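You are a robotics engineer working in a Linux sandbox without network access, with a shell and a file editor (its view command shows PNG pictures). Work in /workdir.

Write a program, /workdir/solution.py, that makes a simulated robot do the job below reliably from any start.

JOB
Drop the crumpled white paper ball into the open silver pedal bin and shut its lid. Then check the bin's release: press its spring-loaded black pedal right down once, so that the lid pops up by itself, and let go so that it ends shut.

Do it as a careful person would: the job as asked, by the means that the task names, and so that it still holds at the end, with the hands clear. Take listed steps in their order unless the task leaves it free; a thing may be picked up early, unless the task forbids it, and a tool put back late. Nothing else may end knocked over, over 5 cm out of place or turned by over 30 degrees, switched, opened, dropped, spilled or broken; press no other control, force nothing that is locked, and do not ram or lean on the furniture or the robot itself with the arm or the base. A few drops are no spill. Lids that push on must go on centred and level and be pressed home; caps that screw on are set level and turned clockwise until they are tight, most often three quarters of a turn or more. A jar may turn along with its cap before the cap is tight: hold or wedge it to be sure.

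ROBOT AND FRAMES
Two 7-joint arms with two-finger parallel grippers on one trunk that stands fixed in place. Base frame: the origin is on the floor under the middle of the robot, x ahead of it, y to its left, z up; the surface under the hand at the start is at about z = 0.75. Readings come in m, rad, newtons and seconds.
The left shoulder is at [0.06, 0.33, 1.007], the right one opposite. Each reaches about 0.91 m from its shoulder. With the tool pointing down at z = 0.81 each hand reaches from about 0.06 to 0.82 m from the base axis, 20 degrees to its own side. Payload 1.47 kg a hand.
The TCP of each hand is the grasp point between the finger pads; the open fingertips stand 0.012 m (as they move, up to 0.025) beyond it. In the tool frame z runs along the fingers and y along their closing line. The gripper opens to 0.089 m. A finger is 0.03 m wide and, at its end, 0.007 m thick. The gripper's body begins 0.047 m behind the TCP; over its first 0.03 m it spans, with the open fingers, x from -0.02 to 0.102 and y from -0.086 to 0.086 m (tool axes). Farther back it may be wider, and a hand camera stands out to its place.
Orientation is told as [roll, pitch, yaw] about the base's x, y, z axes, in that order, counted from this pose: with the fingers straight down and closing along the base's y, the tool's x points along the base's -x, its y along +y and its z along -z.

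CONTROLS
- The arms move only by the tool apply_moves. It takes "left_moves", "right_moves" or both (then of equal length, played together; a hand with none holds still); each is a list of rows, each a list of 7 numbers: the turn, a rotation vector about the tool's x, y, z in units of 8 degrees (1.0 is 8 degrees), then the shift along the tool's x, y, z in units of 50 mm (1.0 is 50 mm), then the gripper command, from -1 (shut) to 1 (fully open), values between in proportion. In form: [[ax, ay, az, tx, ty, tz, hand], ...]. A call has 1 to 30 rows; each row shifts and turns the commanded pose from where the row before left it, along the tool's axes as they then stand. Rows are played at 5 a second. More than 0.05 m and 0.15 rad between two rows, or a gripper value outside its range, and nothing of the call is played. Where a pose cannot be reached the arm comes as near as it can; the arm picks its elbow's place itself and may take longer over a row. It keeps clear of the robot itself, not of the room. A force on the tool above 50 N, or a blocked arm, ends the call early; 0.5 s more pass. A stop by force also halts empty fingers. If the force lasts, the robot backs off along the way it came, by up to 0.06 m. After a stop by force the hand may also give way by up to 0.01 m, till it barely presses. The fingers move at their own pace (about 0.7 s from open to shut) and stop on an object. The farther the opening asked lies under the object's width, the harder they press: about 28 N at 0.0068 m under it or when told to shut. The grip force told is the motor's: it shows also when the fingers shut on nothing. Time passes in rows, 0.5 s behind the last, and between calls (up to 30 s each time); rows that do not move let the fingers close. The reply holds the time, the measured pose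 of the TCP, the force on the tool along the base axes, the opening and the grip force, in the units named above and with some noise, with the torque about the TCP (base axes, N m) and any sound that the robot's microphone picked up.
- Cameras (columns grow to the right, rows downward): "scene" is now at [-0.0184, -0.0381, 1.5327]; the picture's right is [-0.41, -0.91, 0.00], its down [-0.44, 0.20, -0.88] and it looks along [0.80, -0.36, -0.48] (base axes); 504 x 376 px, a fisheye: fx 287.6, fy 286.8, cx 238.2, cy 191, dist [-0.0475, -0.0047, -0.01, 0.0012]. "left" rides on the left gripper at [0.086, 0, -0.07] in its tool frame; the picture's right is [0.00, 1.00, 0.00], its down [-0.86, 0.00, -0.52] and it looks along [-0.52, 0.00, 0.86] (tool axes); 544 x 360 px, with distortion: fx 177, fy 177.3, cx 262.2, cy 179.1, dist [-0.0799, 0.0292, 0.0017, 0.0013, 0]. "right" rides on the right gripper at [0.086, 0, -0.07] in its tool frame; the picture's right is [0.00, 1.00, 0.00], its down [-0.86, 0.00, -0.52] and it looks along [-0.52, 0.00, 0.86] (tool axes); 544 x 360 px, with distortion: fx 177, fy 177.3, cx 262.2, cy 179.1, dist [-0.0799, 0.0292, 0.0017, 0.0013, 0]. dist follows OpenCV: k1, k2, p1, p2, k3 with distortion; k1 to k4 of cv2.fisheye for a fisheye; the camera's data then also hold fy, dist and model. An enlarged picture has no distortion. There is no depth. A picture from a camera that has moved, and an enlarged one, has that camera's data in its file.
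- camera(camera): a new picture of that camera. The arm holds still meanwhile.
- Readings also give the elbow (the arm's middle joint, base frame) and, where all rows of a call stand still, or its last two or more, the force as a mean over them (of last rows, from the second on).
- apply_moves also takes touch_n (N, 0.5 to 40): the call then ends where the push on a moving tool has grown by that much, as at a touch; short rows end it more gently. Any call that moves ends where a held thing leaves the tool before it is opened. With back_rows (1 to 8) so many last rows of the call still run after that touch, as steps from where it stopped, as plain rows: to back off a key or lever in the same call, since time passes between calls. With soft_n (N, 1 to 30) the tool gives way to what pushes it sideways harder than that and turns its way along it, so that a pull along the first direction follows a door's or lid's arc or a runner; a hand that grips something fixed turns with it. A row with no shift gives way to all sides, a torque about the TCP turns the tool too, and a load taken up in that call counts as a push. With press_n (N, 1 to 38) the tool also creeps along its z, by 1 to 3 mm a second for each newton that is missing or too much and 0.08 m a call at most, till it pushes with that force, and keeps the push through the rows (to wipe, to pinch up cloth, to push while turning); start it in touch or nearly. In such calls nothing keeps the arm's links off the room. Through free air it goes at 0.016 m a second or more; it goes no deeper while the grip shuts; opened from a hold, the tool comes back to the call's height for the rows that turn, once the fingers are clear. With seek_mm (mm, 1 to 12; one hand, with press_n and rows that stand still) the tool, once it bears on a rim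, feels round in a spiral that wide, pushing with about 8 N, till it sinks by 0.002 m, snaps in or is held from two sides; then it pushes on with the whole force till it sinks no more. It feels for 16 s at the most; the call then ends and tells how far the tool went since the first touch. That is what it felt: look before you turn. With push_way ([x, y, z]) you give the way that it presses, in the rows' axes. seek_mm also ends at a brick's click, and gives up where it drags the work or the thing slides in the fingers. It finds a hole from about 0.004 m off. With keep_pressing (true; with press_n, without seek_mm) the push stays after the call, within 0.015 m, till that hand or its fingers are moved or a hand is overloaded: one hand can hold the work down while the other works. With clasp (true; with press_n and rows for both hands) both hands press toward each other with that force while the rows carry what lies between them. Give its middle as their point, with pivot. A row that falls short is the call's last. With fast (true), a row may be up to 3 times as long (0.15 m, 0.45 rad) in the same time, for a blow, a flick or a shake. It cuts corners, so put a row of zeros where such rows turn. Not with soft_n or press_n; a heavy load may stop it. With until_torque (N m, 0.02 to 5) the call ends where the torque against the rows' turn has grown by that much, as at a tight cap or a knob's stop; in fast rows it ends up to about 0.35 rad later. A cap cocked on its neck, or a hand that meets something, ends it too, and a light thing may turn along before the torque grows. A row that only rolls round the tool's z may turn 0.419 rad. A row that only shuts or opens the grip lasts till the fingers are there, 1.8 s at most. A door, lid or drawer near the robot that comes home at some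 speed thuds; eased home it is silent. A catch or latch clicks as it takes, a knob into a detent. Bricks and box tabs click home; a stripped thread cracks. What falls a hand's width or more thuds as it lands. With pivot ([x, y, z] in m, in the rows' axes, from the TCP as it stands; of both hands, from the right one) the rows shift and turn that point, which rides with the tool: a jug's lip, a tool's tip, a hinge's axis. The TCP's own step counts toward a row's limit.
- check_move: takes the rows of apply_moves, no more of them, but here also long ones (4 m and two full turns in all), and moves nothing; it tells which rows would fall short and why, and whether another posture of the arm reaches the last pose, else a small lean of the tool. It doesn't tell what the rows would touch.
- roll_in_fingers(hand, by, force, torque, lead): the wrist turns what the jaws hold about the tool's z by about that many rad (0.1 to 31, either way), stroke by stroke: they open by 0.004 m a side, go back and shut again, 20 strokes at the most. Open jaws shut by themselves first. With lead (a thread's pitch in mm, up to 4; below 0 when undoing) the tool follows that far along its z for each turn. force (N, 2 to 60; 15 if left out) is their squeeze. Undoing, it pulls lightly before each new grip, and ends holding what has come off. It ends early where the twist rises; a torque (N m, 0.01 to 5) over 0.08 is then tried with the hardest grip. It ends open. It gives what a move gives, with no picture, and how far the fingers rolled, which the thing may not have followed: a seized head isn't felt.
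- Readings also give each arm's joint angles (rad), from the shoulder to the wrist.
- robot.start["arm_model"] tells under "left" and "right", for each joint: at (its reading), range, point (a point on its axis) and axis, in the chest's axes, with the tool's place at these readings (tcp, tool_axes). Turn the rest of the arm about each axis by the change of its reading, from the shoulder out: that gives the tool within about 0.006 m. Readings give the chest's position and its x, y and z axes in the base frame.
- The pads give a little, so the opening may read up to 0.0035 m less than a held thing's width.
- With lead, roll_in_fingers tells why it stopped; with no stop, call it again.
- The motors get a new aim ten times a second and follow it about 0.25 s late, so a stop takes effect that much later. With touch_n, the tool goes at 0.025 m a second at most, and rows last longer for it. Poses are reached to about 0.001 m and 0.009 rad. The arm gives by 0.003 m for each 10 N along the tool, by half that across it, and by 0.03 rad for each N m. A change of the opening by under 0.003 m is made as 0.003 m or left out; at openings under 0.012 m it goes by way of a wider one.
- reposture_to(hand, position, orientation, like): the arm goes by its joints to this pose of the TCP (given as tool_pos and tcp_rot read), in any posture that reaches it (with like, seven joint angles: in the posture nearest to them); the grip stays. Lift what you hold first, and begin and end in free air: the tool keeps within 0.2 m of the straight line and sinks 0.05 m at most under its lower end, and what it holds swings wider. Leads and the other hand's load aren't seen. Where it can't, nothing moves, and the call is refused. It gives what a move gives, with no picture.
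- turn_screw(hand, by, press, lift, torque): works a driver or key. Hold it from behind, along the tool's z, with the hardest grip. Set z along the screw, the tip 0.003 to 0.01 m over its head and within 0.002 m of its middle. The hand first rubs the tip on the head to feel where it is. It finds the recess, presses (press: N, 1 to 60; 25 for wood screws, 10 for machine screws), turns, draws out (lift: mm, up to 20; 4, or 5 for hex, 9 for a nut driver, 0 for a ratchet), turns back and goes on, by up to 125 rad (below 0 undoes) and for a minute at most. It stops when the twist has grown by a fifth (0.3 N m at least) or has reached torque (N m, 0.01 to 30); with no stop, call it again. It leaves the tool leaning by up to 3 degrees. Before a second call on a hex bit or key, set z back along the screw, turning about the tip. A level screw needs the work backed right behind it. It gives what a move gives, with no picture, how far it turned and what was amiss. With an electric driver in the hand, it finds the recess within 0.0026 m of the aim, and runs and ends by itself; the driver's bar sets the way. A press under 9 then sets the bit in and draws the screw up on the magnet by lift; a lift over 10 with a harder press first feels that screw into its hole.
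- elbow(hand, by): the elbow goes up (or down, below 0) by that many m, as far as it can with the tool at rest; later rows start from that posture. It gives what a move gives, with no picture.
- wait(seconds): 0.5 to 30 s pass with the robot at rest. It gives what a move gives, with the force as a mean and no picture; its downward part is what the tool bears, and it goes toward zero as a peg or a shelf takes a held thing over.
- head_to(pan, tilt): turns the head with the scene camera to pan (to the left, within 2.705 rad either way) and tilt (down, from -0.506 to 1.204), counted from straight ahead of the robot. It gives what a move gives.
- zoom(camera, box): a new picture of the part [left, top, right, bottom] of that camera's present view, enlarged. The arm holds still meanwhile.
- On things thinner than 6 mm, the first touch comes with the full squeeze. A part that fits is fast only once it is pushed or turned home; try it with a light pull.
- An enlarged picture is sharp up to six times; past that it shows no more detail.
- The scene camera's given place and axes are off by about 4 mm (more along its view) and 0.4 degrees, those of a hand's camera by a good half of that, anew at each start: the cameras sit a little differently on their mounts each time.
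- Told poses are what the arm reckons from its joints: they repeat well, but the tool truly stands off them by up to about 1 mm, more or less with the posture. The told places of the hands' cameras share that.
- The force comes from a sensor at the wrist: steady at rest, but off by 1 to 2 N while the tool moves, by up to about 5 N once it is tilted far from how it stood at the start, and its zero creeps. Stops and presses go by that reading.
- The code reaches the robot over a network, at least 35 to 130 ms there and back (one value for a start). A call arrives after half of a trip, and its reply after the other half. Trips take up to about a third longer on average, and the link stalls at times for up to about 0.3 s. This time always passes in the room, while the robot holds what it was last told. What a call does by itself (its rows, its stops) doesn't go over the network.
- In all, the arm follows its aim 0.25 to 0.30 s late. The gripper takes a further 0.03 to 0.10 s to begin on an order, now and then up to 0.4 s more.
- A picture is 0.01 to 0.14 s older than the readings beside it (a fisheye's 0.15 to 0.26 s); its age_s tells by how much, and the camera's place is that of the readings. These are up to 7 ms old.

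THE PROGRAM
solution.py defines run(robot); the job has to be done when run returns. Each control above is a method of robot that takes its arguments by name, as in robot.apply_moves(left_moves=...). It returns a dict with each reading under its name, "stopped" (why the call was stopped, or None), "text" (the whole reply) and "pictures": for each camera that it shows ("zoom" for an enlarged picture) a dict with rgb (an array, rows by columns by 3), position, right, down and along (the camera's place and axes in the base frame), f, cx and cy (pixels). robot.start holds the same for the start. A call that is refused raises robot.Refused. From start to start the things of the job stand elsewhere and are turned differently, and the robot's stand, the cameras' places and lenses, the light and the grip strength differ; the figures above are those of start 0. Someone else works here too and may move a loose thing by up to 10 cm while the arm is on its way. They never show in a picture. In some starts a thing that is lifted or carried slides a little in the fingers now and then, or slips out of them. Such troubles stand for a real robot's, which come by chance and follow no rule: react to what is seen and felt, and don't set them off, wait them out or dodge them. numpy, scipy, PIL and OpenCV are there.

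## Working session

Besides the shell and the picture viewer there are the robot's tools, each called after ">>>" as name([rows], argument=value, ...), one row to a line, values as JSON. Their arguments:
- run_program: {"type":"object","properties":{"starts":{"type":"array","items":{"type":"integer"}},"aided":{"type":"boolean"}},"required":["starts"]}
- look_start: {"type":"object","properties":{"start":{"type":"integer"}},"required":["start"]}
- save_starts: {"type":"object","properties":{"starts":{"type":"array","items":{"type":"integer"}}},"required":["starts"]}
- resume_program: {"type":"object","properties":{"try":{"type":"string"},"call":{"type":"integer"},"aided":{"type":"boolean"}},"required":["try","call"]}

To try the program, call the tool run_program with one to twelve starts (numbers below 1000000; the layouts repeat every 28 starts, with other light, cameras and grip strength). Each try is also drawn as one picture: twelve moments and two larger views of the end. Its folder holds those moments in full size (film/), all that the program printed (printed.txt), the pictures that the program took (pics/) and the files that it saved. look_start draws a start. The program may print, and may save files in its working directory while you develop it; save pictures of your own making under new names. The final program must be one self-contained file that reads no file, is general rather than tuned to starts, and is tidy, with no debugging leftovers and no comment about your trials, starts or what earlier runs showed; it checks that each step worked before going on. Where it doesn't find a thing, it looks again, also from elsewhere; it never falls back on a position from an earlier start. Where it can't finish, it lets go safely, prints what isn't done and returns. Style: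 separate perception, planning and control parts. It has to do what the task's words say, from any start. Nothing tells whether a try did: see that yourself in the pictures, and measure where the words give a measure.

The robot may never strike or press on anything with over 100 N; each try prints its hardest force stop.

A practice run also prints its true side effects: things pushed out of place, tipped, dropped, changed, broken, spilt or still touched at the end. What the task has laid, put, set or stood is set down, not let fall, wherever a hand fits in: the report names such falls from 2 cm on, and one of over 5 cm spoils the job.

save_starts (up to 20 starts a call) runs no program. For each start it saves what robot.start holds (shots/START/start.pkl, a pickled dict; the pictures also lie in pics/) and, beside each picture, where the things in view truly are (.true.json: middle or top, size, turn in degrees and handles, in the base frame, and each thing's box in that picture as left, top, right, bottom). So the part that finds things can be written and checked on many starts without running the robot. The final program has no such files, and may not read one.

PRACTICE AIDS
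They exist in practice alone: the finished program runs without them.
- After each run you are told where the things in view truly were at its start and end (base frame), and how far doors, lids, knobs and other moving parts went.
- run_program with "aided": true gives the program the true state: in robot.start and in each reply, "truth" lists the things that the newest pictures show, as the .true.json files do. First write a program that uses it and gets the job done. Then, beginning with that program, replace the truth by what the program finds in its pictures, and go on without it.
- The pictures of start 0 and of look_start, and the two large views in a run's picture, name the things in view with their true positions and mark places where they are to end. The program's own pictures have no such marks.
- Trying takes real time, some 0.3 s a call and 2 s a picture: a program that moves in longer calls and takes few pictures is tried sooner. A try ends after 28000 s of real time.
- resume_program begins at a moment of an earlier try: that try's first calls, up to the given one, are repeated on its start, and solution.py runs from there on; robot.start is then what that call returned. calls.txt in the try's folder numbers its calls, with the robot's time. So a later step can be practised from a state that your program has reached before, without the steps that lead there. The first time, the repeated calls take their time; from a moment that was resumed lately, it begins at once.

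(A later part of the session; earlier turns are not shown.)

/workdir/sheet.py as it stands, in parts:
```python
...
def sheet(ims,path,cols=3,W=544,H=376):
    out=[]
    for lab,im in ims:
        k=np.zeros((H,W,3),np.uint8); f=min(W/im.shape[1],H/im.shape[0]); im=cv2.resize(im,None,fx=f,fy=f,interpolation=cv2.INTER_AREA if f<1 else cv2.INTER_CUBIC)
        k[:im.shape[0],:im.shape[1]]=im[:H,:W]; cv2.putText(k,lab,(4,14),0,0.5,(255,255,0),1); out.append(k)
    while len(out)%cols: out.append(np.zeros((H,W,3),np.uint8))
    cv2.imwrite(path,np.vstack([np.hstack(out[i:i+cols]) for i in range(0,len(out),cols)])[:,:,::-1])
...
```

View /workdir/v/a.png

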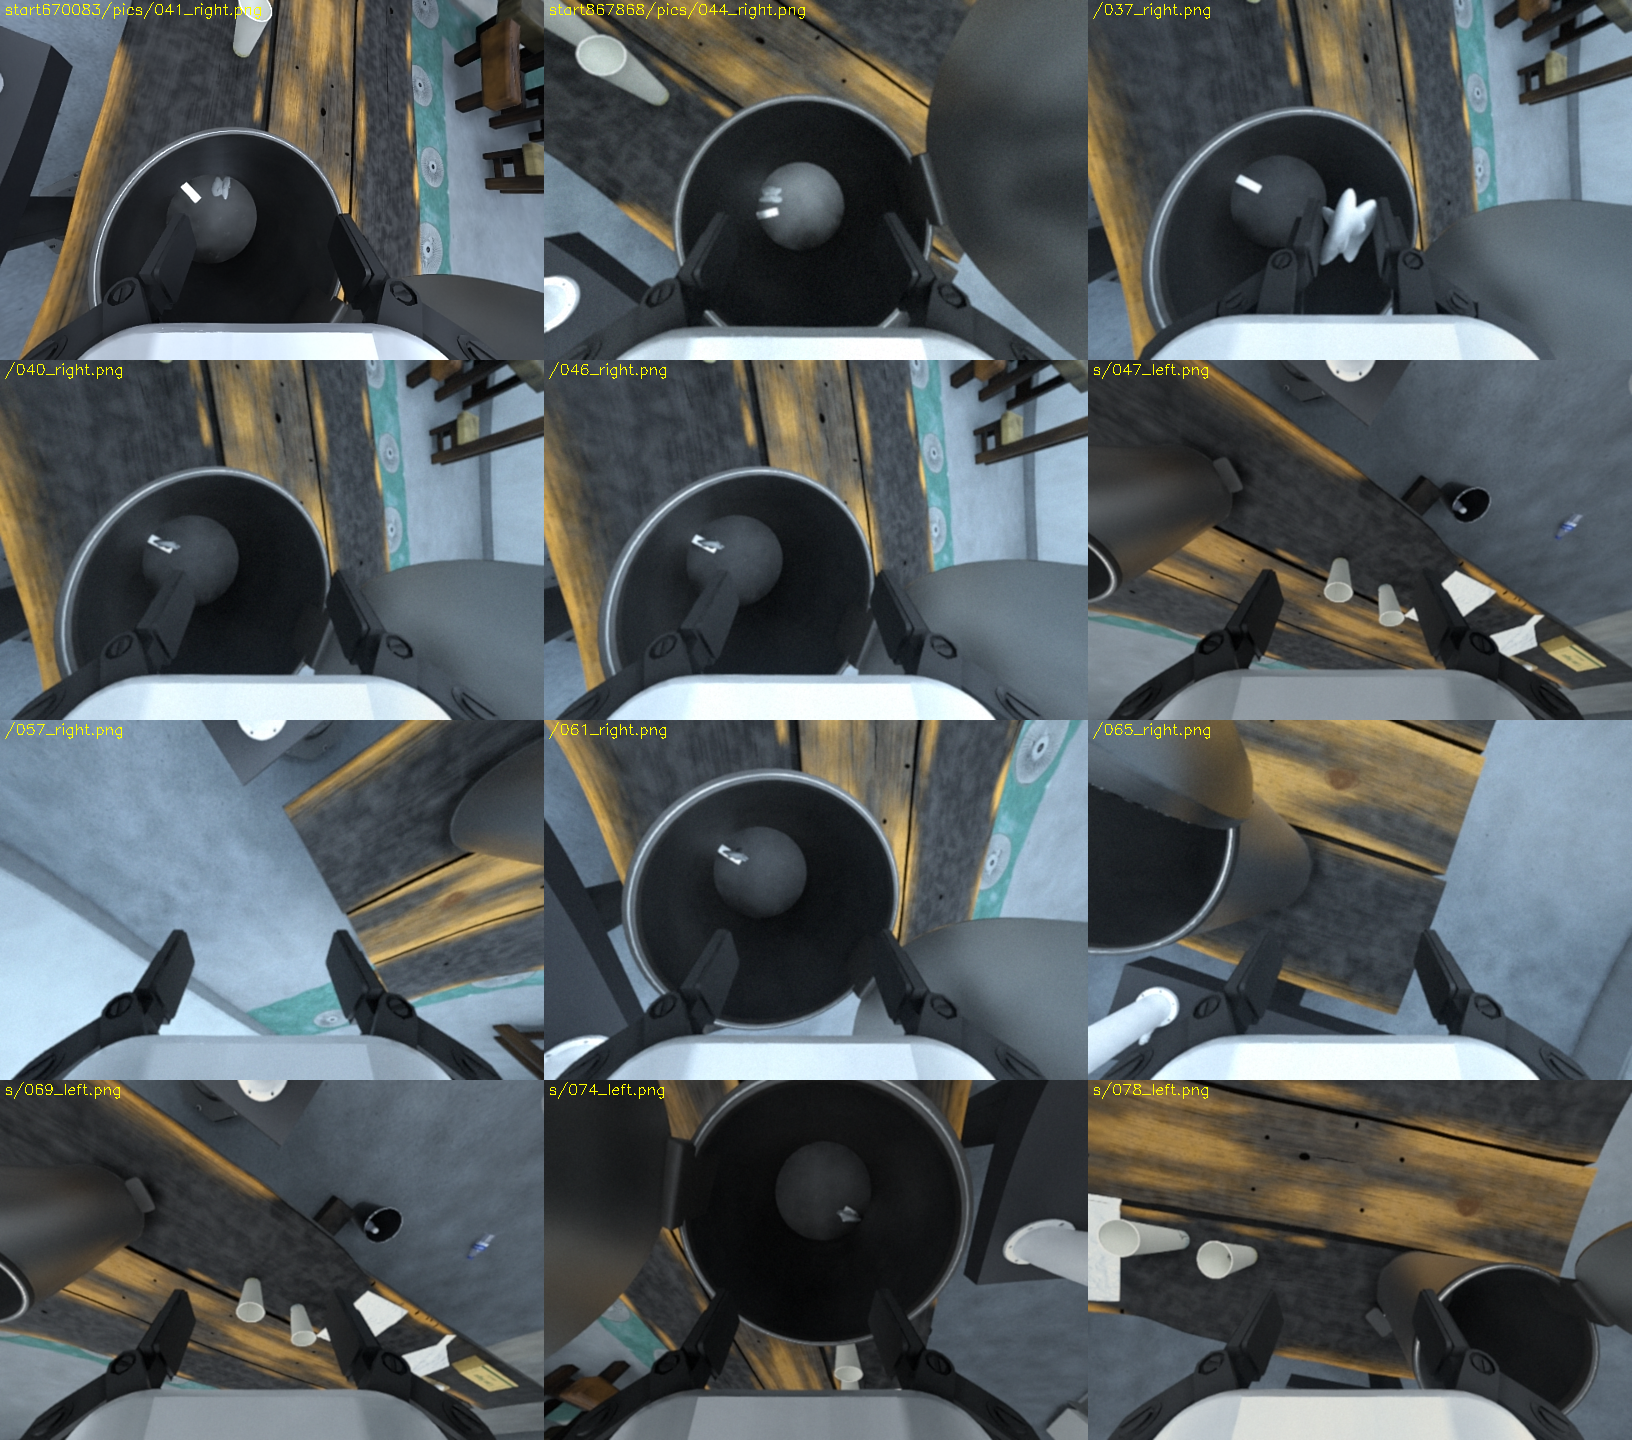

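```bash
cd /workdir && python3 - <<'E'
import glob,cv2,sheet
ims=[]
for r in sorted(glob.glob('runs/02[678]_start*')):
    f=sorted(glob.glob(r+'/pics/*_zoom.png'))[-2]; ims.append((r[14:],cv2.imread(f)[:,:,::-1]))
print(len(ims)); sheet.sheet(ims,'v/a.png',cols=9,W=170,H=170)
E
for d in runs/02[678]_start*; do cmp -s $d/solution.py solution.py || echo differs $d; done; grep -n "open(\|truth\|pickle\|import \|print(" solution.py; cat runs/02[678]_start*/printed.txt | sort | uniq -c
```

```text
36
8:from contextlib import contextmanager
9:from dataclasses import dataclass, replace
11:import cv2
12:import numpy as np
13:from scipy import ndimage, optimize
14:from scipy.spatial.transform import Rotation
899:            print(f"Setback: {reason}.")
1018:            print("The ball was let go over the opening, and it is nowhere on the table.")
1151:            print("The lid has not popped up.")
1155:            print("The lid did not come down by itself.")
1182:            print(f"Done: {steps.pop(0)[0]}.")
1184:        print(f"Not done: {', '.join(name for name, _ in steps)} ({reason}).")
1188:            print(f"Not done: taking the hands away ({reason}).")
     36 Done: checking the pedal.
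     36 Done: dropping the ball into the bin.
     36 Done: shutting the lid.
      1 Setback: the ball is not seen in the bin.
      1 The ball was let go over the opening, and it is nowhere on the table.
```

View /workdir/v/a.png

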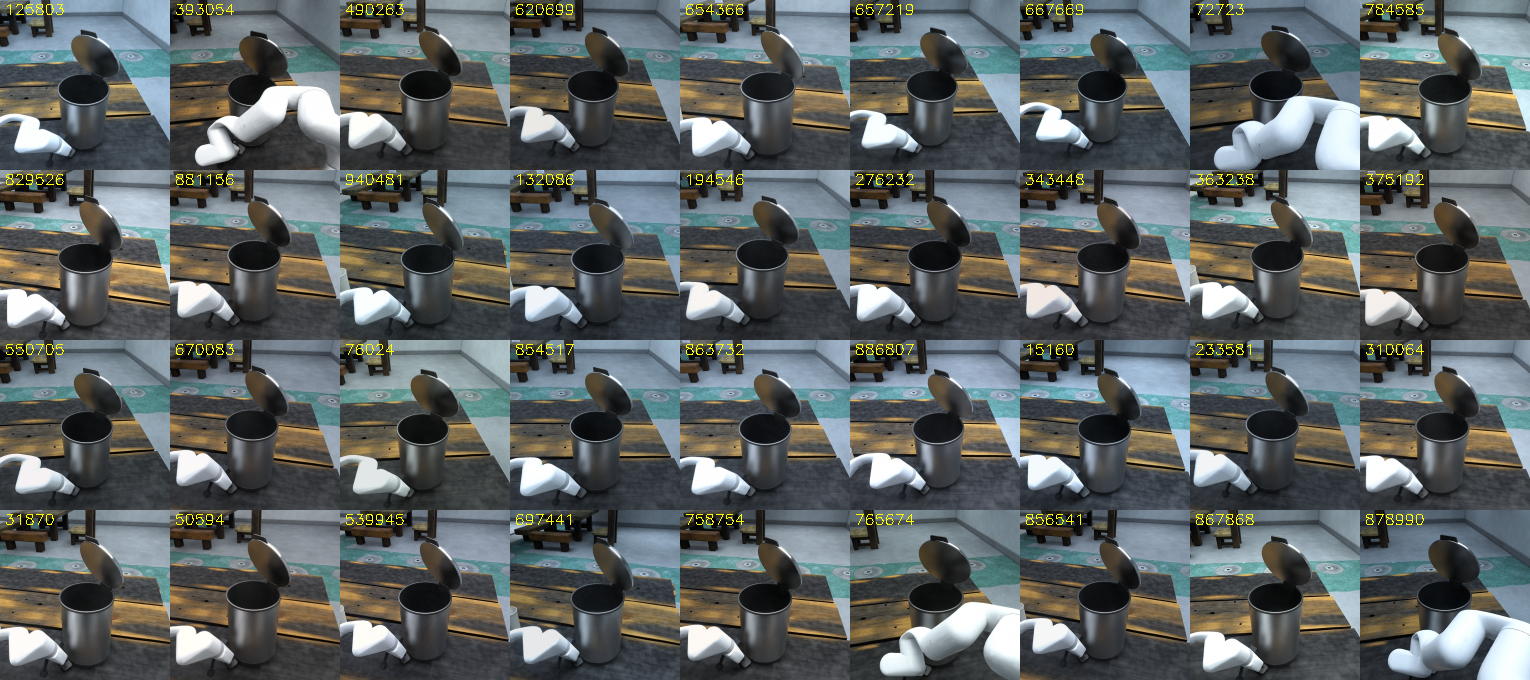

